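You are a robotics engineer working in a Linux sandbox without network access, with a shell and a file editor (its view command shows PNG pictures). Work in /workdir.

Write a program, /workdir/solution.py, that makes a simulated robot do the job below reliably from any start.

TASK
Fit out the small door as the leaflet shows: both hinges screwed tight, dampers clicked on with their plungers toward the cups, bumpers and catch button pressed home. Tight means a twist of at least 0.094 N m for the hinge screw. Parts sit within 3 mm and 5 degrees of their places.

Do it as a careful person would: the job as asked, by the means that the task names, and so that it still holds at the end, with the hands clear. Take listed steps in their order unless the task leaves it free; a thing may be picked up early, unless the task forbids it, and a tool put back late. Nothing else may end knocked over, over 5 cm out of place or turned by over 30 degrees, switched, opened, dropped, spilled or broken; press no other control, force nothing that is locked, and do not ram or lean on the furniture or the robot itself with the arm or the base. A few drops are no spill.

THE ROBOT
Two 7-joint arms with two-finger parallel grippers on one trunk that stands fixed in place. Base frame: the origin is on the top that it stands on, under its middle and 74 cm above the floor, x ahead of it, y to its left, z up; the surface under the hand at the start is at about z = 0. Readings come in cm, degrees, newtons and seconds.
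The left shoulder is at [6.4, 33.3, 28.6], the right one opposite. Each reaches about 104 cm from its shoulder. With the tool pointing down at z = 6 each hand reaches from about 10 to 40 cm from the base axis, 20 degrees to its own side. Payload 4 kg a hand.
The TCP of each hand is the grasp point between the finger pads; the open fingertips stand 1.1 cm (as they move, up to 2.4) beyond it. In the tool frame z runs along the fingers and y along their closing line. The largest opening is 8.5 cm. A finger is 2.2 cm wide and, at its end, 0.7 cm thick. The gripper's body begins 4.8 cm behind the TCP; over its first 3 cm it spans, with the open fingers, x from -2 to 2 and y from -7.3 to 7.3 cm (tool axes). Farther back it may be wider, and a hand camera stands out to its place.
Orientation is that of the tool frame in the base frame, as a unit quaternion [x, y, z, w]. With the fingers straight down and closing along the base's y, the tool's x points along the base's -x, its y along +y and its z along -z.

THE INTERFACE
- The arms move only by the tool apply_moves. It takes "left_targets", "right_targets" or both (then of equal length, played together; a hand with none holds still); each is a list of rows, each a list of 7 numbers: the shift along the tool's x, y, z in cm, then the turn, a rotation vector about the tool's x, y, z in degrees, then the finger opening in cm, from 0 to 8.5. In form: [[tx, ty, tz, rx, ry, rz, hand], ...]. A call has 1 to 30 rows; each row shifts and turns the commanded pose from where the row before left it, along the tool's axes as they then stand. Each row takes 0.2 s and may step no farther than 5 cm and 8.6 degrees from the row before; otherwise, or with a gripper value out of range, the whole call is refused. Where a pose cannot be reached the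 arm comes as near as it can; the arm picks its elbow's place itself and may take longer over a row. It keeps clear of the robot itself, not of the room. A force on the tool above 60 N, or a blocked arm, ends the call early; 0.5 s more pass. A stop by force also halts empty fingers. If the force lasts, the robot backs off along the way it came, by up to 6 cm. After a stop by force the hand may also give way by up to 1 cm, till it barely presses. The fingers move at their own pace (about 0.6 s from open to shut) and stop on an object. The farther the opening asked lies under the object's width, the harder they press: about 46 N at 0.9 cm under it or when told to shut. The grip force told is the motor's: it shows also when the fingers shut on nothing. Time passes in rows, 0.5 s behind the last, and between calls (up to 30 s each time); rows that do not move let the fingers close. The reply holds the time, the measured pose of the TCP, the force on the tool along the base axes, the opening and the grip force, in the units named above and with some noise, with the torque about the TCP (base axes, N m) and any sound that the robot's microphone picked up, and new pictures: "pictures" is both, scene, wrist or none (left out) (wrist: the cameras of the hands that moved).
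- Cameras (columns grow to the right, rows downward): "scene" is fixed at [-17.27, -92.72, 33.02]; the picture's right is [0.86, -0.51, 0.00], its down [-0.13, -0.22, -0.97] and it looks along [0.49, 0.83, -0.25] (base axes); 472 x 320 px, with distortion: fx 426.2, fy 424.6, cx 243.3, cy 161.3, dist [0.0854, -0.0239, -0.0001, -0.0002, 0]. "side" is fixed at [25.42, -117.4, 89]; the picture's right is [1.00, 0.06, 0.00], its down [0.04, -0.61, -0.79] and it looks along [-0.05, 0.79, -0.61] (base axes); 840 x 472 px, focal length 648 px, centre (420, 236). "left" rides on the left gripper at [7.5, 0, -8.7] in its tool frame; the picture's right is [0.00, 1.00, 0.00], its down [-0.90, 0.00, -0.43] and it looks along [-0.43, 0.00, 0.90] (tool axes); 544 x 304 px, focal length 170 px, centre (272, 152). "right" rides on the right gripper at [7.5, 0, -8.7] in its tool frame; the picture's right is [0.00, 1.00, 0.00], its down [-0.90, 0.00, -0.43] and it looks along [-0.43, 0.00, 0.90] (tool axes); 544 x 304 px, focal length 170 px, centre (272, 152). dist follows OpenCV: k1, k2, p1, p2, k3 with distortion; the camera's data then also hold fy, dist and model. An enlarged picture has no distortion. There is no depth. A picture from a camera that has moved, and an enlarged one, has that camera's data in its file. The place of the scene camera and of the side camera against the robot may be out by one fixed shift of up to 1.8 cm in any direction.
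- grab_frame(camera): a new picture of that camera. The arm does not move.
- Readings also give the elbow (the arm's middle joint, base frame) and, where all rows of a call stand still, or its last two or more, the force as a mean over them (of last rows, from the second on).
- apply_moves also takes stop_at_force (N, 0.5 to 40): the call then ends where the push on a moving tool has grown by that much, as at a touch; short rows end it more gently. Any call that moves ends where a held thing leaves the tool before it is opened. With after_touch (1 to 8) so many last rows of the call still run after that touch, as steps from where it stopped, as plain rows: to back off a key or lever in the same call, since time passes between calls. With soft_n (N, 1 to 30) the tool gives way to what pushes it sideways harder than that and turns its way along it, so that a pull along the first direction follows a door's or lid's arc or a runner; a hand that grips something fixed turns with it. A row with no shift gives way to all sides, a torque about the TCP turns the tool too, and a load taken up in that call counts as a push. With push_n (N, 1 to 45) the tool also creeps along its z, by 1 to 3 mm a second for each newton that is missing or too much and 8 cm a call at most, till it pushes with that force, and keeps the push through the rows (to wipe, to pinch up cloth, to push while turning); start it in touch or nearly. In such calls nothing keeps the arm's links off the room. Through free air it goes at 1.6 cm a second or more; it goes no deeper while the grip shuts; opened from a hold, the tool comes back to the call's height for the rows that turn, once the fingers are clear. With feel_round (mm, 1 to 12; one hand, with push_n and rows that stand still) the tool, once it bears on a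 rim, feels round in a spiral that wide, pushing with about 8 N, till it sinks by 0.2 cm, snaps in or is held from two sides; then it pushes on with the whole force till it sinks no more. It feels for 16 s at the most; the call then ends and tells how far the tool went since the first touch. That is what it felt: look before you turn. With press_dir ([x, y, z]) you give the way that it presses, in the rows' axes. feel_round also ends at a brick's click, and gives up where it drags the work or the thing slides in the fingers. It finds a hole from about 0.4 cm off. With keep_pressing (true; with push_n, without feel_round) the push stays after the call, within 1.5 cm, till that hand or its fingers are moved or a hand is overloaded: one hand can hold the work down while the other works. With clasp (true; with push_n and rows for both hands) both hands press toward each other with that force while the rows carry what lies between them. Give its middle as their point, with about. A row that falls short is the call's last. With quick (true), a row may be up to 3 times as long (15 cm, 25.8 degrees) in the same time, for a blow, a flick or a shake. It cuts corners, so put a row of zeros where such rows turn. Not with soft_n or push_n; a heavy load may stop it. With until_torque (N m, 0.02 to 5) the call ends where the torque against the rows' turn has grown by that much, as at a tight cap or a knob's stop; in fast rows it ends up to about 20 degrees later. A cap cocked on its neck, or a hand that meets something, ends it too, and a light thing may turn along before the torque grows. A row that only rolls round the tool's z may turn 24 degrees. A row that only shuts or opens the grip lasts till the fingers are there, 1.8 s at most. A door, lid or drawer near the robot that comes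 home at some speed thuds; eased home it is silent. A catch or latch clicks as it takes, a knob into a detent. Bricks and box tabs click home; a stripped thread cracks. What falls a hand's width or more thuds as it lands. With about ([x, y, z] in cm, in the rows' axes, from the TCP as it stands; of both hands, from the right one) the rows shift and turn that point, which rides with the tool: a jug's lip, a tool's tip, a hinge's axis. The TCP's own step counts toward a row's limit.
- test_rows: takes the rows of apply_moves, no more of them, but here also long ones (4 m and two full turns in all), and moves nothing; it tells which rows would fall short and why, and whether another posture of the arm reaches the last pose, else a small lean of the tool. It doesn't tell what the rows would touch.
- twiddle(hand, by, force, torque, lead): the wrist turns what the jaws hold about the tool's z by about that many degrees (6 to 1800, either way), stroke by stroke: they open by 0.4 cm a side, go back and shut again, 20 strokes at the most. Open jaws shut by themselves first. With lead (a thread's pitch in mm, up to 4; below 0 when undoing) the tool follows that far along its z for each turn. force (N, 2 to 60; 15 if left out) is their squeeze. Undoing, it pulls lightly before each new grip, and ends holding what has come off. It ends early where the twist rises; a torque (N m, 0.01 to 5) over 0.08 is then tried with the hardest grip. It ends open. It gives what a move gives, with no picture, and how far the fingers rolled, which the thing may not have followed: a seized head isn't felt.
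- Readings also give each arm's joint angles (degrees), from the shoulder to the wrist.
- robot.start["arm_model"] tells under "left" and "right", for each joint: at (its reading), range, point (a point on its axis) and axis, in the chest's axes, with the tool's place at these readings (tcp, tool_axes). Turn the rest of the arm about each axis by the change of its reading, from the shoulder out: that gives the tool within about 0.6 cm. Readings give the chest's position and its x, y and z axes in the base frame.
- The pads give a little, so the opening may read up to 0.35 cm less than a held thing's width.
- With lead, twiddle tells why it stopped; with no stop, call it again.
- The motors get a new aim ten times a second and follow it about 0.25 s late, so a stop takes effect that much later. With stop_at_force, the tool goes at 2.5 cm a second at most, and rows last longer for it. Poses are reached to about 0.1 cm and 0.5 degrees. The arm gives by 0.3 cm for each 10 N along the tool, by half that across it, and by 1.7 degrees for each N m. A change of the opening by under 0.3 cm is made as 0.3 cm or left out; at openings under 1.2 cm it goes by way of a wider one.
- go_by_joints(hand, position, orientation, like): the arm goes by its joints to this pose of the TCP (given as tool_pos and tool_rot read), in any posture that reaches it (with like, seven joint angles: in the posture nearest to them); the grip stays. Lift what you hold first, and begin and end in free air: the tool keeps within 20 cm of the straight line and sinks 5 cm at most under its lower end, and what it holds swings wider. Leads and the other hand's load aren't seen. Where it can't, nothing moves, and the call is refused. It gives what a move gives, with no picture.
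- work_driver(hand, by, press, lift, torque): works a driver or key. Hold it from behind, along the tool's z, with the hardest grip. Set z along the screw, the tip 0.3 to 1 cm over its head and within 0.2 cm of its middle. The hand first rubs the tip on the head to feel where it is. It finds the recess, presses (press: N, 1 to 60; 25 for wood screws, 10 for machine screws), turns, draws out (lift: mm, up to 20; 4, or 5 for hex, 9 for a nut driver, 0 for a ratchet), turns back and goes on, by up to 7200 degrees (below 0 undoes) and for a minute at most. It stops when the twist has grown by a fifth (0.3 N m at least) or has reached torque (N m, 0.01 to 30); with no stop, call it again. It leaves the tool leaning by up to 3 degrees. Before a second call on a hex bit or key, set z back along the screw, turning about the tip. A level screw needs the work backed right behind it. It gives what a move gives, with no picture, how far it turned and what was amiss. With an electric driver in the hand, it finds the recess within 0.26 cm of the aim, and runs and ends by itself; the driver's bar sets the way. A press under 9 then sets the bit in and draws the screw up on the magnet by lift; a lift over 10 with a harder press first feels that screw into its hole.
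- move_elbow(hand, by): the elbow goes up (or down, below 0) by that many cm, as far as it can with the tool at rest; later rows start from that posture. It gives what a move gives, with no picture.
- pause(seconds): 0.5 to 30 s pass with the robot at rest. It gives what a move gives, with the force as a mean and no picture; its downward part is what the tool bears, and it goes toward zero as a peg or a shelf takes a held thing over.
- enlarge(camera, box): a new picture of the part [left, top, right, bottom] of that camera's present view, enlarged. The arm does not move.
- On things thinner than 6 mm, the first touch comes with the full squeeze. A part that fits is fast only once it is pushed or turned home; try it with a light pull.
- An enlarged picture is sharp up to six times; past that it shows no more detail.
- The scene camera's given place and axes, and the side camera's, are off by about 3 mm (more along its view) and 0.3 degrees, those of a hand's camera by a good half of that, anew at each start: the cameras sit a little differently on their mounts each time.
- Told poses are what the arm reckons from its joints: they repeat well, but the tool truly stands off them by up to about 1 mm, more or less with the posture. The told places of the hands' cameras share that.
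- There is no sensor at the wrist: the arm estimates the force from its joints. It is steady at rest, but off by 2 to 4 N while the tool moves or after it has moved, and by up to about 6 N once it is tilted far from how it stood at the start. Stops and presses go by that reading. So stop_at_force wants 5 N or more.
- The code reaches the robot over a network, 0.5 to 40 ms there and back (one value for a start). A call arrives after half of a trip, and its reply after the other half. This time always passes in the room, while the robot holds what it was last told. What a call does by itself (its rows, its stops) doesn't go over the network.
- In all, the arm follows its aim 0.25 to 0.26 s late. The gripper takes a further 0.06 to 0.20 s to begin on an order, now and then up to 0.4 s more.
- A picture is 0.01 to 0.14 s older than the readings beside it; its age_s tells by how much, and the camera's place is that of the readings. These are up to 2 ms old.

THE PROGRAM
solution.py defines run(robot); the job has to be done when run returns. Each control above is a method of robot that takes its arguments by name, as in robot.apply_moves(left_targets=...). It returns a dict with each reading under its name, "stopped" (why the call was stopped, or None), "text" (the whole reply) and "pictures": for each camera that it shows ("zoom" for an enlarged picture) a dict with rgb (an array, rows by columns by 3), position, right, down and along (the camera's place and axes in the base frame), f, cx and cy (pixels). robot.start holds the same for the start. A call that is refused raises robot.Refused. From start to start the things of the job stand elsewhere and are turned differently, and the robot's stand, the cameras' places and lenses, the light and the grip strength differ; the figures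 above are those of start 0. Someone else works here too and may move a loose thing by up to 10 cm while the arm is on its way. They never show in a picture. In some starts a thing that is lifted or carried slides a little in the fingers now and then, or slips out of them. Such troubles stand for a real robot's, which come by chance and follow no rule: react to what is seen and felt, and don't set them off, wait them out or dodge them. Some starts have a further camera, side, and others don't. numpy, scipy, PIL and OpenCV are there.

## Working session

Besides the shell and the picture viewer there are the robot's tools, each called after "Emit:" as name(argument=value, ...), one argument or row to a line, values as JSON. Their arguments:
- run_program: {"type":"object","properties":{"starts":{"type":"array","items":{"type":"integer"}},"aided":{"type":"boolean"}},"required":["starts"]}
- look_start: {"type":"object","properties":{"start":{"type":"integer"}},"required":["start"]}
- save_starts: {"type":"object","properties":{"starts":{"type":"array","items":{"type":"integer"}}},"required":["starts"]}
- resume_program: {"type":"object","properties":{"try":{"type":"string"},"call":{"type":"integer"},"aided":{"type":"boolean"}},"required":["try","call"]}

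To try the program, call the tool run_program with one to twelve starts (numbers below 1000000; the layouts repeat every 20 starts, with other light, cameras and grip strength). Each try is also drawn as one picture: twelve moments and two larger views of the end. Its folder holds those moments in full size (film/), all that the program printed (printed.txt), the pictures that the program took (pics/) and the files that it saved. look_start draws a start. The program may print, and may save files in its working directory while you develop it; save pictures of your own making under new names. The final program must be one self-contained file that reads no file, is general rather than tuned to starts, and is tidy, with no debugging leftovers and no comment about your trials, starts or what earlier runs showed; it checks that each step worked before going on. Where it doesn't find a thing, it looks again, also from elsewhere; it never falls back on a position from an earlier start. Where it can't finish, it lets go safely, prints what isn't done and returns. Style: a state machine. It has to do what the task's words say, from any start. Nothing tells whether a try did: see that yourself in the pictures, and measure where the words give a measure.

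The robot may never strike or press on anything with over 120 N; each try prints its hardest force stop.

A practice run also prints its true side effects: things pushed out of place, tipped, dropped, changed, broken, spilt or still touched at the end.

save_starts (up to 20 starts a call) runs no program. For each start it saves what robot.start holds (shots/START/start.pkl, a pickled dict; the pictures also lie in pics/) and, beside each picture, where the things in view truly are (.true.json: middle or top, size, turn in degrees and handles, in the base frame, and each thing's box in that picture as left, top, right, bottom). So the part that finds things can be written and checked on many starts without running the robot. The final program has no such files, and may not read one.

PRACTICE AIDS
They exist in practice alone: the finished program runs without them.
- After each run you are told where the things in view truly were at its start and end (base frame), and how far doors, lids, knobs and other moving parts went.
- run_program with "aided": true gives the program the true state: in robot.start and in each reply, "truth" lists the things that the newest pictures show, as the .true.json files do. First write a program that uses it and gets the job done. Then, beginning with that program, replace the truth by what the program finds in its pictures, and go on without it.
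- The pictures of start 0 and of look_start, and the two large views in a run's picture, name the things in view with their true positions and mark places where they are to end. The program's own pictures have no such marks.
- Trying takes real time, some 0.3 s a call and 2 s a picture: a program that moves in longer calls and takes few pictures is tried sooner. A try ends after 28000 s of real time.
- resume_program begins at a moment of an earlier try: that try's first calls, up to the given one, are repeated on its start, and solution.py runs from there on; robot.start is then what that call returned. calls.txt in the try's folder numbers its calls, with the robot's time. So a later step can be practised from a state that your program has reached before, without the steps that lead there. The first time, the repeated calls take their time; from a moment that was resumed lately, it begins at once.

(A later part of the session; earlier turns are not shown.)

```bash
cd /workdir; cat src/a_core.py src/b_arm.py
```

```text
"""Fits out the small door: hinges, screws, dampers, bumpers and catch button.

Lengths are in cm, angles in degrees and forces in N, all in the base frame unless said otherwise.
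"""
import heapq
from collections import Counter
from copy import copy
from enum import Enum, auto
from functools import cached_property, lru_cache
from itertools import chain, groupby, islice, product

import cv2
import numpy as np
from scipy import ndimage
from scipy.optimize import least_squares
from scipy.spatial import ConvexHull
from scipy.spatial.transform import Rotation

# ----------------------------------------------------------------------------- geometry

UP = np.array([0.0, 0.0, 1.0])
DOWN = np.diag([-1.0, 1.0, -1.0])      # fingers straight down, closing along y


def unit(v):
    v = np.asarray(v, float)
    return v / np.maximum(np.linalg.norm(v, axis=-1, keepdims=True), 1e-9)


def turn(axis, degrees):
    """The matrix of a turn about a unit axis."""
    x, y, z = axis
    k = np.array([[0.0, -z, y], [z, 0.0, -x], [-y, x, 0.0]])
    a = np.radians(degrees)
    return np.eye(3) + np.sin(a) * k + (1.0 - np.cos(a)) * (k @ k)


def rot_x(degrees):
    return turn((1.0, 0.0, 0.0), degrees)


def rot_y(degrees):
    return turn((0.0, 1.0, 0.0), degrees)


def rot_z(degrees):
    return turn((0.0, 0.0, 1.0), degrees)


def from_vector(v):
    return turn(unit(v), np.linalg.norm(v))


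def to_vector(rot):
    return np.degrees(cv2.Rodrigues(np.ascontiguousarray(rot))[0].ravel())


def swing(a, b):
    """The rotation vector of the shortest turn that takes direction a to b."""
    c = np.array([a[1] * b[2] - a[2] * b[1], a[2] * b[0] - a[0] * b[2], a[0] * b[1] - a[1] * b[0]])
    return unit(c) * np.degrees(np.arctan2(np.linalg.norm(c), np.dot(a, b)))


def wrap(degrees):
    return (degrees + 180.0) % 360.0 - 180.0


def heading(v):
    return float(np.degrees(np.arctan2(v[1], v[0])))


def level(degrees):
    """The level unit vector with this heading."""
    return rot_z(degrees)[:, 0]


def aim(yaw, pitch=0.0):
    """A tool orientation: the camera looks toward yaw, the fingers lean that way by pitch."""
    return rot_z(yaw) @ rot_y(-pitch) @ DOWN


class Pose:
    """A place and an orientation."""

    def __init__(self, pos, rot=np.eye(3)):
        self.pos, self.rot = np.array(pos, float), np.array(rot, float)

    def __matmul__(self, other):
        return Pose(self.at(other.pos), self.rot @ other.rot)

    def inverse(self):
        return Pose(-self.rot.T @ self.pos, self.rot.T)

    def at(self, local):
        return np.asarray(local, float) @ self.rot.T + self.pos

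    def local(self, points):
        return (np.asarray(points, float) - self.pos) @ self.rot

    def shifted(self, shift):
        return Pose(self.pos + shift, self.rot)

    def raised(self, height):
        return self.shifted(height * UP)

    def backed(self, distance):
        return self.shifted(-distance * self.rot[:, 2])

    def nudged(self, shift=(0.0, 0.0, 0.0), turned=(0.0, 0.0, 0.0)):
        """Shifted, and turned about its own origin, in the base's axes."""
        return Pose(self.pos + shift, from_vector(turned) @ self.rot)

    @property
    def yaw(self):
        return heading(self.rot[:, 0])


def lean_and_yaw(rot):
    """A tool orientation as a lean (a rotation vector) and the yaw that it would have upright."""
    lean = swing(-UP, rot[:, 2])
    return lean, heading(-(from_vector(-lean) @ rot)[:, 0])


def between(a, b, extra_turns=0, stride=4.0, twist=7.5):
    """Tool poses from a (left out) to b: place, lean and yaw each change evenly."""
    (lean_a, yaw_a), (lean_b, yaw_b) = lean_and_yaw(a.rot), lean_and_yaw(b.rot)
    yaw = wrap(yaw_b - yaw_a) + 360.0 * extra_turns
    angle = np.hypot(yaw, np.linalg.norm(lean_b - lean_a)) + 0.3 * np.linalg.norm(lean_b - lean_a)
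    angle += abs(yaw) * 0.1 * min(1.0, np.linalg.norm(lean_b - lean_a) / 30.0)
    count = int(np.ceil(max(np.linalg.norm(b.pos - a.pos) / stride, angle / twist, 1e-6)))
    return [Pose(a.pos + s * (b.pos - a.pos),
                 from_vector(lean_a + s * (lean_b - lean_a)) @ aim(yaw_a + s * yaw))
            for s in np.arange(1, count + 1) / count]


class Failed(Exception):
    """A step did not work."""


class Stuck(Failed):
    """An arm finds no way from where it is."""


class Lost(Failed):
    """A thing is gone from where it was, near some place."""

    def __init__(self, thing, near, how):
        super().__init__(f"the {thing.name} {how}")
        self.thing, self.near = thing, near


# ----------------------------------------------------------------------------- arms

class Kinematics:
    """The joints of one arm, to foresee what it can reach and which way its wrist must roll."""

    def __init__(self, model, chest):
        self.rest = np.array(model["at"])
        self.low, self.high = np.array(model["range"]).T
        self.points = chest.at(model["point"])
        self.axes = np.array([unit(chest.rot @ a) for a in model["axis"]])
        axes = Rotation.from_matrix(np.array(model["tool_axes"]).T).as_matrix()
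        self.tool = chest @ Pose(model["tcp"], axes)
        self.shoulder = np.r_[self.points[0, :2], self.points[1, 2]]
        self.wrist_length = np.linalg.norm(self.points[5] - self.tool.pos)
        self.senses = np.where(np.arange(7) % 2, 1.0, -np.sign(self.axes[0, 2]))
        self.upper_arm, self.forearm = np.linalg.norm(np.diff(self.points[[1, 3, 5]], axis=0), axis=1)

    def forward(self, joints):
        """The tool's pose and the Jacobian (cm and degrees, per degree)."""
        rot, shift = np.eye(3), np.zeros(3)
        points, axes = np.empty((7, 3)), np.empty((7, 3))
        for i in range(7):
            points[i], axes[i] = rot @ self.points[i] + shift, rot @ self.axes[i]
            rot = rot @ turn(self.axes[i], joints[i] - self.rest[i])
            shift = points[i] - rot @ self.points[i]
        tool = Pose(shift, rot) @ self.tool
        return tool, np.vstack([np.radians(np.cross(axes, tool.pos - points)).T, axes.T])

    def follow(self, joints, poses, rounds=2):
        """The joints after tracking poses with the least motion, and the least room to a limit."""
        joints, room = np.array(joints, float), np.inf
        for pose in poses:
            for _ in range(rounds):
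                tool, jac = self.forward(joints)
                error = np.r_[pose.pos - tool.pos, to_vector(pose.rot @ tool.rot.T)]
                step = jac.T @ np.linalg.solve(jac @ jac.T + 1e-3 * np.eye(6), error)
                joints += step * min(1.0, 40.0 / (np.abs(step).max() + 1e-9))
            room = min(room, np.min(joints - self.low), np.min(self.high - joints), 25.0 - np.abs(step).max())
        return joints, room

    def posture(self, poses):
        """The joints (with the wrist plain, and flipped over), the wrists and the elbows
        that take the tool to some poses with the elbow raised."""
        pos, rot = np.array([pose.pos for pose in poses]), np.array([pose.rot for pose in poses])
        wrist = pos - self.wrist_length * rot[:, :, 2]
        length, way = np.linalg.norm(wrist - self.shoulder, axis=1), unit(wrist - self.shoulder)
        side = unit(np.cross(UP, way))
        along = (self.upper_arm ** 2 - self.forearm ** 2 + length ** 2) / (2.0 * length)
        out = np.sqrt(np.maximum(self.upper_arm ** 2 - along ** 2, 0.0))
        elbow = self.shoulder + along[:, None] * way + out[:, None] * np.cross(way, side)
        upper, fore = unit(elbow - self.shoulder), unit(wrist - elbow)
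        pivot = unit(np.cross(fore, rot[:, :, 2]))
        pivot *= np.sign(np.sum(pivot * side, axis=1))[:, None]

        def angle(a, b, axis):
            return np.degrees(np.arctan2(np.sum(np.cross(a, b) * axis, axis=1), np.sum(a * b, axis=1)))

        joints = [angle(side, np.array([0.0, 1.0, 0.0]), UP), angle(UP, upper, side), 0.0 * length,
                  angle(upper, fore, side), angle(side, pivot, fore), angle(fore, rot[:, :, 2], pivot),
                  angle(-pivot, rot[:, :, 1], rot[:, :, 2])]
        plain = np.column_stack(joints) * self.senses
        return np.array([plain, wrap(plain * (1, 1, 1, 1, 1, -1, 1) + (0, 0, 0, 0, 180, 0, 180))]), wrist, elbow

    @staticmethod
    def easy(joints):
        return np.all(np.abs(joints) < (150.0, 120.0, 90.0, 141.5, 163.0, 110.0, 163.0), axis=-1) & (joints[..., 3] > 25.0)

    def comfortable(self, joints):
        """Whether the wrist's joints have room left for fine work."""
        return np.all(np.abs(joints[4:]) < self.high[4:] - (8.0, 4.0, 8.0))

    def reaches(self, poses):
        """Which poses are within easy reach."""
        joints, wrist, _ = self.posture(poses)
        return self.easy(joints).any(0) & (np.linalg.norm((wrist - self.shoulder)[:, :2], axis=1) > 16.0)

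    def lead(self, joints, a, b):
        """The poses from a to b with the wrist rolling the way that its limit allows,
        and the joints at their end; None where there is no such way."""
        wanted = min(4.0, np.min(np.minimum(joints - self.low, self.high - joints)) - 1.0)
        for extra in (0, -1, 1):
            poses = between(a, b, extra)
            if len(poses) < 50:
                end, room = self.follow(joints, poses)
                if room > wanted:
                    return poses, end
        return None


class Arm:
    """One arm with its newest readings and the pose that it was last told to take."""

    def __init__(self, robot, name):
        self.robot, self.name = robot, name
        start = robot.start
        chest = Pose(start["chest position"], np.array(start["chest axes"]).T)
        self.kin = Kinematics(start["arm_model"][name], chest)
        self.reply = start
        self.opening = 8.5
        self.goal, self.free_moves = self.pose, 5
        self.touch, self.snapped = None, False      # where it was last held up, and whether something snapped on the way

    def reading(self, key):
        return np.array(self.reply[f"{self.name}_{key}"], float)

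    @property
    def pose(self):
        return Pose(self.reading("tool_pos"), Rotation.from_quat(self.reading("tool_rot")).as_matrix())

    @property
    def gap(self):
        return float(self.reading("finger_gap"))

    @property
    def force(self):
        return self.reading("ft_force")

    @property
    def joints(self):
        return self.reading("joint angles")

    def heard(self, word):
        return word in self.reply["text"].lower()

    def take(self, reply):
        """Takes the reply of a call that left the commanded pose unknown."""
        self.reply = reply
        self.goal, self.free_moves = self.pose, 0
        return reply

    def off(self, pose):
        """How far the tool is from a pose, as distance and angle."""
        step = self.pose.inverse() @ pose
        return np.linalg.norm(step.pos), np.linalg.norm(to_vector(step.rot))

    def rows(self, poses):
        rows, last = [], self.goal
        for pose in poses:
            step = last.inverse() @ pose
            rows.append([*map(float, step.pos), *map(float, to_vector(step.rot)), self.opening])
            last = pose
        return rows

    def play(self, poses, **options):
        """Moves through poses; tells whether the last one was reached unhindered."""
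        for first in range(0, len(poses), 30):
            part = poses[first:first + 30]
            self.reply = self.robot.apply_moves(**{f"{self.name}_targets": self.rows(part)}, **options)
            distance, angle = self.off(part[-1])
            if self.reply["stopped"] or "push_n" in options or distance > 0.8 or angle > 3.0:
                self.take(self.reply)
                return False
            self.goal = part[-1]
        return True

    def line(self, pose, stride=4.0, **options):
        return self.play(between(self.goal, pose, 0, stride), **options)

    def fly(self, poses, **options):
        """A move in free air. The joints stick a little, so only the mean error is taken out."""
        if not self.play(poses, **options):
            return False
        self.free_moves += 1
        error = self.goal.inverse() @ self.pose
        share = 1.0 / min(self.free_moves + 1, 8)
        self.goal = self.goal @ Pose(share * error.pos, from_vector(share * to_vector(error.rot)))
        return True

    def feel(self, pose, beyond, way=-UP, firm=0.26, step=0.15):
        """Goes along a way in small steps, to a pose and so far beyond it, till something holds
        the tool up. Tells how far short of the pose that was, or None where nothing did."""
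        ahead, free, self.snapped = (pose.pos - self.goal.pos) @ way, self.force @ way, False
        for left in np.linspace(ahead, -beyond, int(np.ceil((ahead + beyond) / step - 0.1)) + 1)[1:]:
            error = self.pose.pos - self.goal.pos
            if left > 0.0 and error @ way > -0.14:
                self.goal = self.goal.shifted(0.5 * (error - way * (error @ way)))
            moved = self.play([pose.shifted(-left * way)])
            lag = (self.goal.pos - self.pose.pos) @ way
            self.snapped |= self.heard("snap")
            if not moved or lag + 0.02 * (free - self.force @ way) > firm:
                self.touch = self.pose
                self.play([self.goal.shifted(-(lag + 0.02) * way)])
                return (pose.pos - self.touch.pos) @ way
        return None

    def press(self, forces):
        """Presses straight down with one force after another until something snaps home,
        eases off, and tells whether it did."""
        down = (-UP @ self.goal.rot).tolist()
        for force in forces:
            if not self.snapped:
                self.hold_still(8, push_n=force, press_dir=down)
                self.snapped = self.heard("snap")
        self.hold_still(8, push_n=5.0, press_dir=down)
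        return self.snapped

    def hold_still(self, count=1, **options):
        return self.play([self.goal] * count, **options)

    def rest(self, seconds=0.5):
        self.reply = self.robot.pause(seconds=seconds)

    def grip(self, opening):
        self.opening = float(opening)
        self.hold_still()
        return self.gap

    def would_reach(self, poses):
        """Asks the robot whether it can follow poses."""
        some = [poses[round(k)] for k in np.linspace(0, len(poses) - 1, min(len(poses), 30))]
        return "short" not in self.robot.test_rows(**{f"{self.name}_targets": self.rows(some)})["text"]

    def raise_elbow(self):
        """Takes the elbow up again where it has sunk to one side."""
        sunk = self.kin.posture([self.goal])[2][0, 2] - self.reading("elbow")[2]
        if sunk > 1.5:
            self.take(self.robot.move_elbow(hand=self.name, by=float(sunk)))

    def swing_to(self, pose, joints):
        """Goes to a pose by the joints; tells whether it could."""
        try:
            self.reply = self.robot.go_by_joints(
                hand=self.name, position=pose.pos.tolist(), like=joints.tolist(),
                orientation=Rotation.from_matrix(pose.rot).as_quat().tolist())
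        except self.robot.Refused:
            return False
        self.take(self.reply)
        return self.off(pose)[0] < 1.0
```

```bash
cd /workdir; cat src/c_shapes.py src/d_eye.py src/e_door.py
```

```text
# ----------------------------------------------------------------------------- shapes

def corners(xs, ys, zs):
    return np.array([[x, y, z] for x in xs for y in ys for z in zs], float)


def ring(x, y, z, radius, count):
    """Points round a level circle, and its directions there."""
    angles = np.arange(count) * 2.0 * np.pi / count
    cos, sin, zero = np.cos(angles), np.sin(angles), np.zeros(count)
    return np.column_stack([x + radius * cos, y + radius * sin, z + zero]), np.column_stack([-sin, cos, zero])


def stretch(a, b, step):
    """Points along a straight edge, and its direction there."""
    count = max(1, round(np.linalg.norm(b - a) / step))
    return a + np.outer((np.arange(count) + 0.5) / count, b - a), np.tile(unit(b - a), (count, 1))


class Solid:
    """A shape made of boxes (xs, ys, zs) and round pieces (x, y, z, radius, higher z, radius),
    with circles (x, y, z, radius) marked on it. Its edges are sampled a step apart."""

    def __init__(self, boxes=(), rounds=(), circles=(), step=0.15):
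        self.rounds, self.step = rounds, step
        self.blocks = [corners(*box) for box in boxes]
        edges = [stretch(block[i], block[i | bit], step)
                 for block in self.blocks for i in range(8) for bit in (1, 2, 4) if not i & bit]
        circles = set(circles)
        for x, y, z0, r0, z1, r1 in rounds:
            self.blocks.append(np.vstack([ring(x, y, z0, r0, 16)[0], ring(x, y, z1, r1, 16)[0]]))
            circles |= {(x, y, z0, r0), (x, y, z1, r1)}
        edges += [ring(*circle, max(10, int(6.3 * circle[3] / step))) for circle in sorted(circles)]
        self.points, self.tangents = (np.vstack(column) for column in zip(*edges))
        faces = [np.unique(ConvexHull(block).equations.round(6), axis=0) for block in self.blocks]
        self.first_faces = np.cumsum([0] + [len(f) for f in faces[:-1]])
        self.normals, self.offsets = np.vstack(faces)[:, :3], -np.vstack(faces)[:, 3] - 0.005
        self.corners = np.vstack(self.blocks)
        self.middles = np.array([(block.max(0) + block.min(0)) / 2 for block in self.blocks])
        self.halves = np.array([np.ptp(block, axis=0) / 2 for block in self.blocks])

    def entry(self, eye, points):
        """The share of the way from an eye to each point at which the shape is met; inf if never."""
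        toward = (points - eye) @ self.normals.T + 1e-12
        share = (self.offsets - self.normals @ eye) / toward
        enter = np.maximum.reduceat(np.where(toward < 0, share, -np.inf), self.first_faces, axis=1)
        leave = np.minimum.reduceat(np.where(toward > 0, share, np.inf), self.first_faces, axis=1)
        return np.where((enter < leave) & (leave > 0), enter, np.inf).min(1)

    def edges(self, eye):
        """The edge points that an eye sees, their directions, the direction across each
        edge, and whether that leads out of the outline (1), into it (-1) or neither (0)."""
        edges = [(self.points, self.tangents)]
        for x, y, z0, r0, z1, r1 in self.rounds:
            away, slope = eye[:2] - (x, y), (r1 - r0) / (z1 - z0)
            cosine = (r0 + slope * (eye[2] - z0)) / max(np.linalg.norm(away), 1e-6)
            for sign in (-1.0, 1.0) if abs(cosine) < 1.0 else ():
                out = level(heading(away) + sign * np.degrees(np.arccos(cosine)))
                edges.append(stretch(r0 * out + (x, y, z0), r1 * out + (x, y, z1), 0.7 * self.step))
        points, tangents = (np.vstack(column) for column in zip(*edges))
        across = np.cross(tangents, unit(points - eye))
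        seen = (self.entry(eye, points) > 1.0 - 0.04 / np.linalg.norm(eye)) & (np.linalg.norm(across, axis=1) > 0.3)
        points, tangents, across = points[seen], tangents[seen], unit(across[seen])
        inner, outer = (np.isfinite(self.entry(eye, points + s * 0.4 * self.step * across)) for s in (-1, 1))
        return points, tangents, across, inner.astype(float) - outer


class Body:
    """A shape at a pose."""

    def __init__(self, solid, pose):
        self.solid, self.pose = solid, pose

    @property
    def blocks(self):
        return [self.pose.at(block) for block in self.solid.blocks]

    def hides(self, eye, points):
        return self.solid.entry(self.pose.local(eye), self.pose.local(points)) < 1.0


def span(half):
    return -half, half


def fingertip(gap):
    """How far the fingertips stand beyond the TCP at an opening."""
    return 2.4 - 5.715 + np.sqrt(5.715 ** 2 - (gap / 2.0 - 0.55) ** 2)


PAD = 1.1                 # half the width of a finger's pad
PAD_THICKNESS = 0.75


@lru_cache(maxsize=None)
def fingers(gap):
    """The pads, the links behind them and the palm, in the tool frame."""
    tip, half = fingertip(gap), gap / 2.0
    boxes = []
    for x, inner, outer, low, high in ((PAD, 0.0, PAD_THICKNESS, 0.0, 3.8), (0.8, 0.7, 1.5, 0.55, 4.0),
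                                       (2.0, 0.0, 3.2, 3.7, 5.4), (2.0, 0.0, 4.7 - 0.4 * half, 5.4, tip + 7.0)):
        boxes += [(span(x), (s * (half + inner), s * (half + outer)), (tip - high, tip - low)) for s in (-1, 1)]
    return Solid(boxes + [(span(2.0), span(max(6.4, half + 3.0)), (-8.5, -5.8))], step=5.0)


# The door: the origin is the middle of its top face, the cups lie toward -y.
DOOR_TOP = 1.9
HINGE_SEATS = np.array([[-8.5, -8.1, 0.0], [8.5, -8.1, 0.0]])       # between each hinge's screw holes
CUPS = np.array([[-8.5, -9.05, 0.0], [8.5, -9.05, 0.0]])
SCREW_HOLES = np.array([[-10.9, -8.1, 0.0], [-6.1, -8.1, 0.0], [6.1, -8.1, 0.0], [10.9, -8.1, 0.0]])
BUMPER_HOLES = np.array([[-12.5, 9.3, 0.0], [12.5, 9.3, 0.0]])
BUTTON_HOLE = np.array([0.0, 9.3, 0.0])
DOOR_HOLES = np.vstack([SCREW_HOLES, BUMPER_HOLES, BUTTON_HOLE])
HOLE_RADIUS = 0.24
DOOR = Solid([(span(15.0), span(11.3), (-DOOR_TOP, 0.0))], step=0.8)

# The boards that the parts come on, and the block with the screwdrivers: the origin is on top.
BOARD_TOP, RAIL_TOP = 2.2, 3.4
SCREW_BOARD = Solid([(span(5.5), span(8.5), (-BOARD_TOP, 0.0))], step=0.5)
HINGE_BOARD = Solid([(span(11.0), span(8.5), (-BOARD_TOP, 0.0))], step=0.5)
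BLOCK_TOP = 7.0
BLOCK = Solid([(span(3.5), span(9.5), (-BLOCK_TOP, 0.0))], step=0.5)

# The leaflet: the origin is the middle of its foot; it leans back toward x.
LEAFLET = Solid([((0.0, 0.3), span(21.0), (0.0, 32.5))], step=1.0)
LEAFLET_LEAN = 35.5
LEAFLET_ZONE = Solid([((-0.5, 8.0), span(26.0), (-2.0, 33.0))], step=100.0)

# The screwdrivers: the origin is on top of the handle; the electric one's bar lies along x.
DRIVER_TOP, DRIVER_LENGTH = 22.6, 22.0
DRIVER = Solid([(span(2.0), span(2.0), (-11.5, -0.3))], step=0.4)
HAND_DRIVER_TOP = 19.6
HAND_DRIVER = Solid(rounds=[(0.0, 0.0, -10.0, 1.2, 0.0, 1.5)], step=0.4)

# A hinge: the origin is on top of its flange, between the screw holes; x runs along its arm.
FLANGE = 0.25
FLANGE_HOLES = np.array([[0.0, -2.4, 0.0], [0.0, 2.4, 0.0]])
ARM_TOP = 1.53
HINGE = Solid([((1.45, 7.9), span(0.75), (0.2, ARM_TOP)),
               ((0.63, 1.5), (0.43, 0.58), (-0.1, 0.6)), ((0.63, 1.5), (-0.58, -0.43), (-0.1, 0.6)),
               (span(0.91), (1.55, 3.11), (-FLANGE, 0.0)), (span(0.91), (-3.11, -1.55), (-FLANGE, 0.0))],
              [(0.95, 0.0, -FLANGE, 1.85, 0.0, 1.85), (0.95, 0.0, -1.38, 1.72, -FLANGE, 1.72)],
              [(0.95, 0.0, 0.0, 1.55), (0.0, -2.4, 0.0, 0.3), (0.0, 2.4, 0.0, 0.3)], step=0.25)

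# A damper: the origin is on top of its body; x runs toward the plunger.
DAMPER = Solid([(span(1.6), span(1.1), (-1.2, 0.0)), ((1.6, 2.8), span(0.7), (-0.95, -0.2)),
                (span(1.4), (0.8, 1.1), (-2.0, -1.2)), (span(1.4), (-1.1, -0.8), (-2.0, -1.2))], step=0.2)


STEM = 0.5                # how thick the stem of a screw, bumper or button is


class Peg:
    """A screw, bumper or button. Its origin is the middle of its head, and its stem runs along -z.
    It lies at one of some tilts (rests), or stands in its board with the origin so high above it."""

    def __init__(self, name, radius, head, crown, stem, rests, stands, recesses=()):
        self.name, self.radius, self.head, self.rests, self.stands = name, radius, head, rests, stands
        self.top, self.tip = head / 2 + crown[0], head / 2 + stem
        self.length = self.top + self.tip
        rounds = [(0.0, 0.0, -head / 2, radius, head / 2, radius), (0.0, 0.0, head / 2, radius, self.top, crown[1])]
        circles = [(0.0, 0.0, self.top, recess) for recess in recesses]
        self.solid, self.cap = (Solid((), [(0.0, 0.0, -low, STEM / 2, -head / 2, STEM / 2)] + rounds, circles, 0.1)
                                for low in (self.tip, stands))

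    def lying(self, place, tilt, yaw):
        """Its pose on a surface: tilted from upright, with the stem toward yaw."""
        rot = rot_z(yaw) @ rot_y(-tilt)
        return Pose(place - UP * (self.solid.corners @ rot[2]).min(), rot)


SCREW = Peg("screw", 0.45, 0.3, (0.12, 0.37), 1.3, (80.0, 180.0), 0.67, [0.28])
BUMPER = Peg("bumper", 0.6, 0.56, (0.14, 0.48), 0.9, (90.0, 67.0, 180.0), 0.48)
BUTTON = Peg("catch button", 0.9, 0.5, (0.1, 0.8), 0.9, (52.0, 90.0, 180.0), 0.45)
PEGS = (SCREW, BUMPER, BUTTON)


# ----------------------------------------------------------------------------- the hand and its camera

CAMERA = Pose([7.5, 0.0, -8.7], np.array([[0.0, 1.0, 0.0], [-0.9027, 0.0, -0.4303], [-0.4303, 0.0, 0.9027]]).T)


class View:
    """A picture of a hand's camera."""

    def __init__(self, picture, mount, white, gap, load):
        self.rgb, self.white = np.float32(picture["rgb"]), white
        self.told = Pose(picture["position"], np.column_stack([picture[k] for k in ("right", "down", "along")]))
        self.camera = self.told @ mount
        self.tool = self.told @ CAMERA.inverse()
        self.f = picture["f"]
        self.centre = np.array([picture["cx"], picture["cy"]]) - 0.5
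        self.gap, self.load = gap, load

    def of_load(self):
        """The same view in the tool frame, for a look at what the hand holds."""
        view = copy(self)
        view.__dict__.pop("unhidden", None)
        view.camera, view.tool, view.load = self.tool.inverse() @ self.camera, Pose(np.zeros(3)), None
        return view

    def balanced(self, white):
        """The same view with another colour taken for white."""
        self.white = white
        self.__dict__.pop("tones", None)
        return self

    def pixels(self, points):
        local = self.camera.local(points)
        return self.centre + self.f * local[..., :2] / np.maximum(local[..., 2:], 1e-3)

    def rays(self, pixels):
        flat = (np.asarray(pixels, float) - self.centre) / self.f
        return np.concatenate([flat, np.ones(flat.shape[:-1] + (1,))], -1) @ self.camera.rot.T

    def on_plane(self, pixels, height):
        rays = self.rays(pixels)
        return self.camera.pos + rays * (height - self.camera.pos[2]) / rays[..., 2:]

    def scale(self, point):
        """Pixels to a cm at a point."""
        return self.f / self.camera.local(point)[2]

    def cover(self, blocks, grow=0):
        """Where convex blocks appear in the picture."""
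        mask = np.zeros(self.rgb.shape[:2], np.uint8)
        for block in blocks:
            depth = self.camera.local(block)[:, 2] - 2.0
            front, back = block[depth > 0.0, None], block[depth <= 0.0]
            share = depth[depth > 0.0, None] / np.subtract.outer(depth[depth > 0.0], depth[depth <= 0.0])
            shown = np.concatenate([front, front + share[..., None] * (back - front)], axis=1).reshape(-1, 3)
            if len(shown):
                cv2.fillConvexPoly(mask, cv2.convexHull(np.int32(self.pixels(shown) * 16)), 1, shift=4)
        return cv2.dilate(mask, disc(grow)) > 0 if grow else mask > 0

    @property
    def hand(self):
        """The hand's own fingers and its load."""
        load = [Body(self.load.solid, self.tool @ self.load.pose)] if self.load else []
        return [Body(fingers(round(self.gap, 1)), self.tool)] + load

    @cached_property
    def unhidden(self):
        """Where the hand is not in the way."""
        return ~self.cover([block for body in self.hand for block in body.blocks], int(0.012 * self.f))

    @cached_property
    def tones(self):
        """Logarithms of the brightness, of red against blue, and of green against both."""
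        red, green, blue = cv2.split(np.log(cv2.GaussianBlur(self.rgb, (0, 0), 0.6) + 5.0))
        return cv2.merge([(red + green + blue) / 3.0, red - blue - self.white[0],
                          green - (red + blue) / 2.0 - self.white[1]])


def disc(radius):
    size = 2 * int(round(radius)) + 1
    return cv2.getStructuringElement(cv2.MORPH_ELLIPSE, (size, size))


class Plan:
    """A view laid onto a level plane: columns run along the base's x, rows along its y."""

    def __init__(self, view, height, centre, reach, step):
        self.view, self.height, self.step = view, height, step
        reach = np.broadcast_to(reach, 2)
        self.corner = np.asarray(centre, float)[:2] - reach
        columns, rows = (2 * reach / step).astype(int) + 1
        rot, offset = view.camera.rot, np.r_[self.corner, height] - view.camera.pos
        lens = np.array([[view.f, 0, view.centre[0]], [0, view.f, view.centre[1]], [0, 0, 1]])
        self.warp = lens @ np.column_stack([step * rot[0], step * rot[1], offset @ rot])
        self.size = (int(columns), int(rows))
        self.rgb = self.lay(view.rgb, cv2.BORDER_REPLICATE)
        depth = np.add.outer(self.warp[2, 1] * np.arange(rows), self.warp[2, 0] * np.arange(columns))
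        self.seen = (self.lay(view.unhidden.astype(np.float32)) > 0.99) & (depth + self.warp[2, 2] > 0)

    def lay(self, image, border=cv2.BORDER_CONSTANT):
        flags = cv2.INTER_LINEAR | cv2.WARP_INVERSE_MAP
        return cv2.warpPerspective(image, self.warp, self.size, flags=flags, borderMode=border)

    def cover(self, blocks):
        """Where convex blocks appear in the plan."""
        mask = np.zeros(self.size[::-1], np.uint8)
        for block in blocks:
            eye = self.view.camera.pos
            flat = eye[:2] + (block[:, :2] - eye[:2]) * (eye[2] - self.height) / np.maximum(eye[2] - block[:, 2:], 0.5)
            hull = cv2.convexHull(np.int32((flat - self.corner) / self.step * 16))
            cv2.fillConvexPoly(mask, hull, 1, shift=4)
        return mask > 0

    def point(self, column, row):
        return np.r_[self.corner + self.step * np.array([column, row]), self.height]


def piece_together(tiles, axis):
    """Joins pictures along an axis, with their exposures evened out."""
    for k in range(1, len(tiles)):
        ours, theirs = np.take(tiles[k], 1, axis), np.take(tiles[k - 1], -2, axis)
        tiles[k] = tiles[k] * np.float32(np.median((theirs + 1.0) / (ours + 1.0)))
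    return np.concatenate(tiles, axis)


class Eye:
    """A hand's camera, with the error of its mount and its colour cast once they are known."""

    SIZE = np.array([544.0, 304.0])

    def __init__(self, arm):
        self.arm = arm
        self.focal = arm.robot.start["pictures"][arm.name]["f"]
        self.mount, self.white = Pose(np.zeros(3)), np.zeros(2, np.float32)

    @staticmethod
    def station(point, distance, rot, above=15.0):
        """The tool pose that sees a point from a distance, so many degrees above the picture's middle."""
        ray = rot @ CAMERA.rot @ rot_x(above)[:, 2]
        return Pose(np.asarray(point) - distance * ray - rot @ CAMERA.pos, rot)

    def look(self, points, margin=0.0, density=0.0):
        """A view enlarged to hold some points and a margin; it is pieced together where it takes
        several pictures to give so many pixels to a cm."""
        local = (self.arm.pose @ CAMERA @ self.mount).local(np.atleast_2d(points))
        depth = np.maximum(local[:, 2:], 1.0)
        pixels = self.SIZE / 2 + self.focal * local[:, :2] / depth
        low = np.clip((pixels - self.focal * margin / depth).min(0), 0, self.SIZE - 2)
        high = np.clip((pixels + self.focal * margin / depth).max(0), low + 1, self.SIZE)
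        zoom = np.clip(max(np.min(self.SIZE / (high - low)), density * np.median(depth) / self.focal), 1.01, 6.0)
        tiles = np.clip(np.ceil((high - low) * zoom / self.SIZE - 0.1), 1, np.floor(zoom)).astype(int)
        tile = self.SIZE / zoom
        low = np.clip((low + high - tiles * tile) / 2, 0, self.SIZE - tiles * tile)
        first, rows = None, []
        for row in range(tiles[1]):
            rows.append([])
            for column in range(tiles[0]):
                corner = low + tile * (column, row)
                box = [float(v) for v in (*corner, *np.minimum(corner + tile, self.SIZE))]
                picture = self.arm.robot.enlarge(camera=self.arm.name, box=box)["pictures"]["zoom"]
                first = first or picture
                scale = first["f"] / picture["f"]
                shift = [first[k] - scale * picture[k] for k in ("cx", "cy")] - self.SIZE * (column, row)
                warp = np.column_stack([scale * np.eye(2), shift])
                rows[-1].append(cv2.warpAffine(np.float32(picture["rgb"]), warp, (544, 304),
                                               borderMode=cv2.BORDER_REPLICATE))
        return View({**first, "rgb": piece_together([piece_together(row, 1) for row in rows], 0)},
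                    self.mount, self.white, self.arm.gap, self.arm.load)


# ----------------------------------------------------------------------------- the door

def grey(rgb):
    return np.asarray(rgb, np.float32).mean(2)


def find_holes(view, height, centre, reach):
    """Dark dots of a drilled hole's size on a plain light face."""
    plan = Plan(view, height, centre, reach, np.clip(0.7 / view.scale(np.r_[centre[:2], height]), 0.02, 0.06))
    light = grey(plan.rgb)
    radius = HOLE_RADIUS / plan.step
    ratio = light / np.maximum(cv2.morphologyEx(light, cv2.MORPH_CLOSE, disc(1.7 * radius)), 1.0)
    count, _, stats, centres = cv2.connectedComponentsWithStats(((ratio < 0.68) & plan.seen).astype(np.uint8))
    holes, half = [], int(2.2 * radius) + 1
    rows, columns = np.mgrid[-half:half + 1, -half:half + 1]
    for (_, _, width, tall, area), (column, row) in zip(stats[1:], centres[1:]):
        c, r = int(round(column)), int(round(row))
        window = np.s_[max(r - half, 0):r + half + 1, max(c - half, 0):c + half + 1]
        if not 0.45 < area / (np.pi * radius ** 2) < 1.7 or max(width, tall) > 3.2 * radius \
                or ratio[window].shape != rows.shape or not plan.seen[window].all():
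            continue
        away = np.hypot(columns + c - column, rows + r - row) / radius
        if np.percentile(ratio[window][(away > 1.6) & (away < 2.2)], 10) < 0.85:
            continue
        weight = np.clip((0.88 - ratio[window]) / 0.35, 0, 1) * (away < 1.6)
        holes.append(plan.point(c + (weight * columns).sum() / weight.sum(), r + (weight * rows).sum() / weight.sum()))
    return np.array(holes).reshape(-1, 3)


def fit_flat(model, seen):
    """The level pose that lays model points onto seen ones."""
    a, b = model - model.mean(0), seen - seen.mean(0)
    rot = rot_z(np.degrees(np.arctan2(np.sum(a[:, 0] * b[:, 1] - a[:, 1] * b[:, 0]), np.sum(a[:, :2] * b[:, :2]))))
    return Pose(seen.mean(0) - rot @ model.mean(0), rot)


def pair_up(expected, seen, within):
    """Indices of expected points and of the seen ones that lie near them."""
    if len(seen) == 0:
        return np.zeros(0, int), np.zeros(0, int)
    apart = np.linalg.norm(expected[:, None, :2] - seen[None, :, :2], axis=2)
    found = np.nonzero(apart.min(1) < within)[0]
    return found, apart.argmin(1)[found]


def match_door(holes, least=5, within=0.4):
    """The door's pose from the pattern of its holes, or None."""
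    best, best_score = None, least - 1.0
    spans = np.linalg.norm(holes[:, None] - holes[None], axis=2)
    for i in range(len(DOOR_HOLES)):
        for j in range(i):
            span = np.linalg.norm(DOOR_HOLES[i] - DOOR_HOLES[j])
            for pair in np.argwhere(np.abs(spans - span) < within) if span > 10 else ():
                guess = fit_flat(DOOR_HOLES[[i, j]], holes[pair])
                ours, theirs = pair_up(guess.at(DOOR_HOLES), holes, within)
                if len(ours) >= least and np.ptp(DOOR_HOLES[ours, 1]) > 1:
                    door = fit_flat(DOOR_HOLES[ours], holes[theirs])
                    score = len(ours) - np.linalg.norm(door.at(DOOR_HOLES[ours]) - holes[theirs], axis=1).mean()
                    if score > best_score:
                        best, best_score = door, score
    return best


def calibrate(views, door):
    """A camera's mount and the door's pose, from views of the door's holes out of several tool poses."""
    sights = []
    for view in views:
        holes = find_holes(view, door.pos[2], door.pos, 19.0)
        ours, theirs = pair_up(door.at(DOOR_HOLES), holes, 0.9)
        if len(ours):
            sights.append((view, DOOR_HOLES[ours], view.pixels(holes[theirs])))
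    if len(sights) < 3:
        raise Failed("too few views of the door's holes")

    def unpack(x):
        return Pose(x[:3], from_vector(x[3:6])), Pose(door.pos + x[6:9], rot_z(door.yaw + x[9]))

    def misses(x):
        mount, placed = unpack(x)
        out = [x[:3] / 0.15, x[3:6] / 0.18, x[8:9] / 0.1]
        for view, model, pixels in sights:
            view.camera = view.told @ mount
            miss = (view.on_plane(pixels, placed.pos[2]) - placed.at(model))[:, :2]
            out += [(miss - miss.mean(0)).ravel() / 0.04, miss.mean(0) / 0.04]
        return np.concatenate(out)

    fit = least_squares(misses, np.zeros(10), loss="soft_l1", f_scale=2.0)
    return (*unpack(fit.x), 0.04 * np.sqrt(np.mean(fit.fun[7:] ** 2)))


def whiteness(view, door):
    """The colour that the door's white face has in a view."""
    face = view.cover([door.at(corners(span(13.0), (-5.0, 8.0), (0.0,)))]) & view.unhidden
    return np.median(view.tones[face], axis=0)[1:]
```

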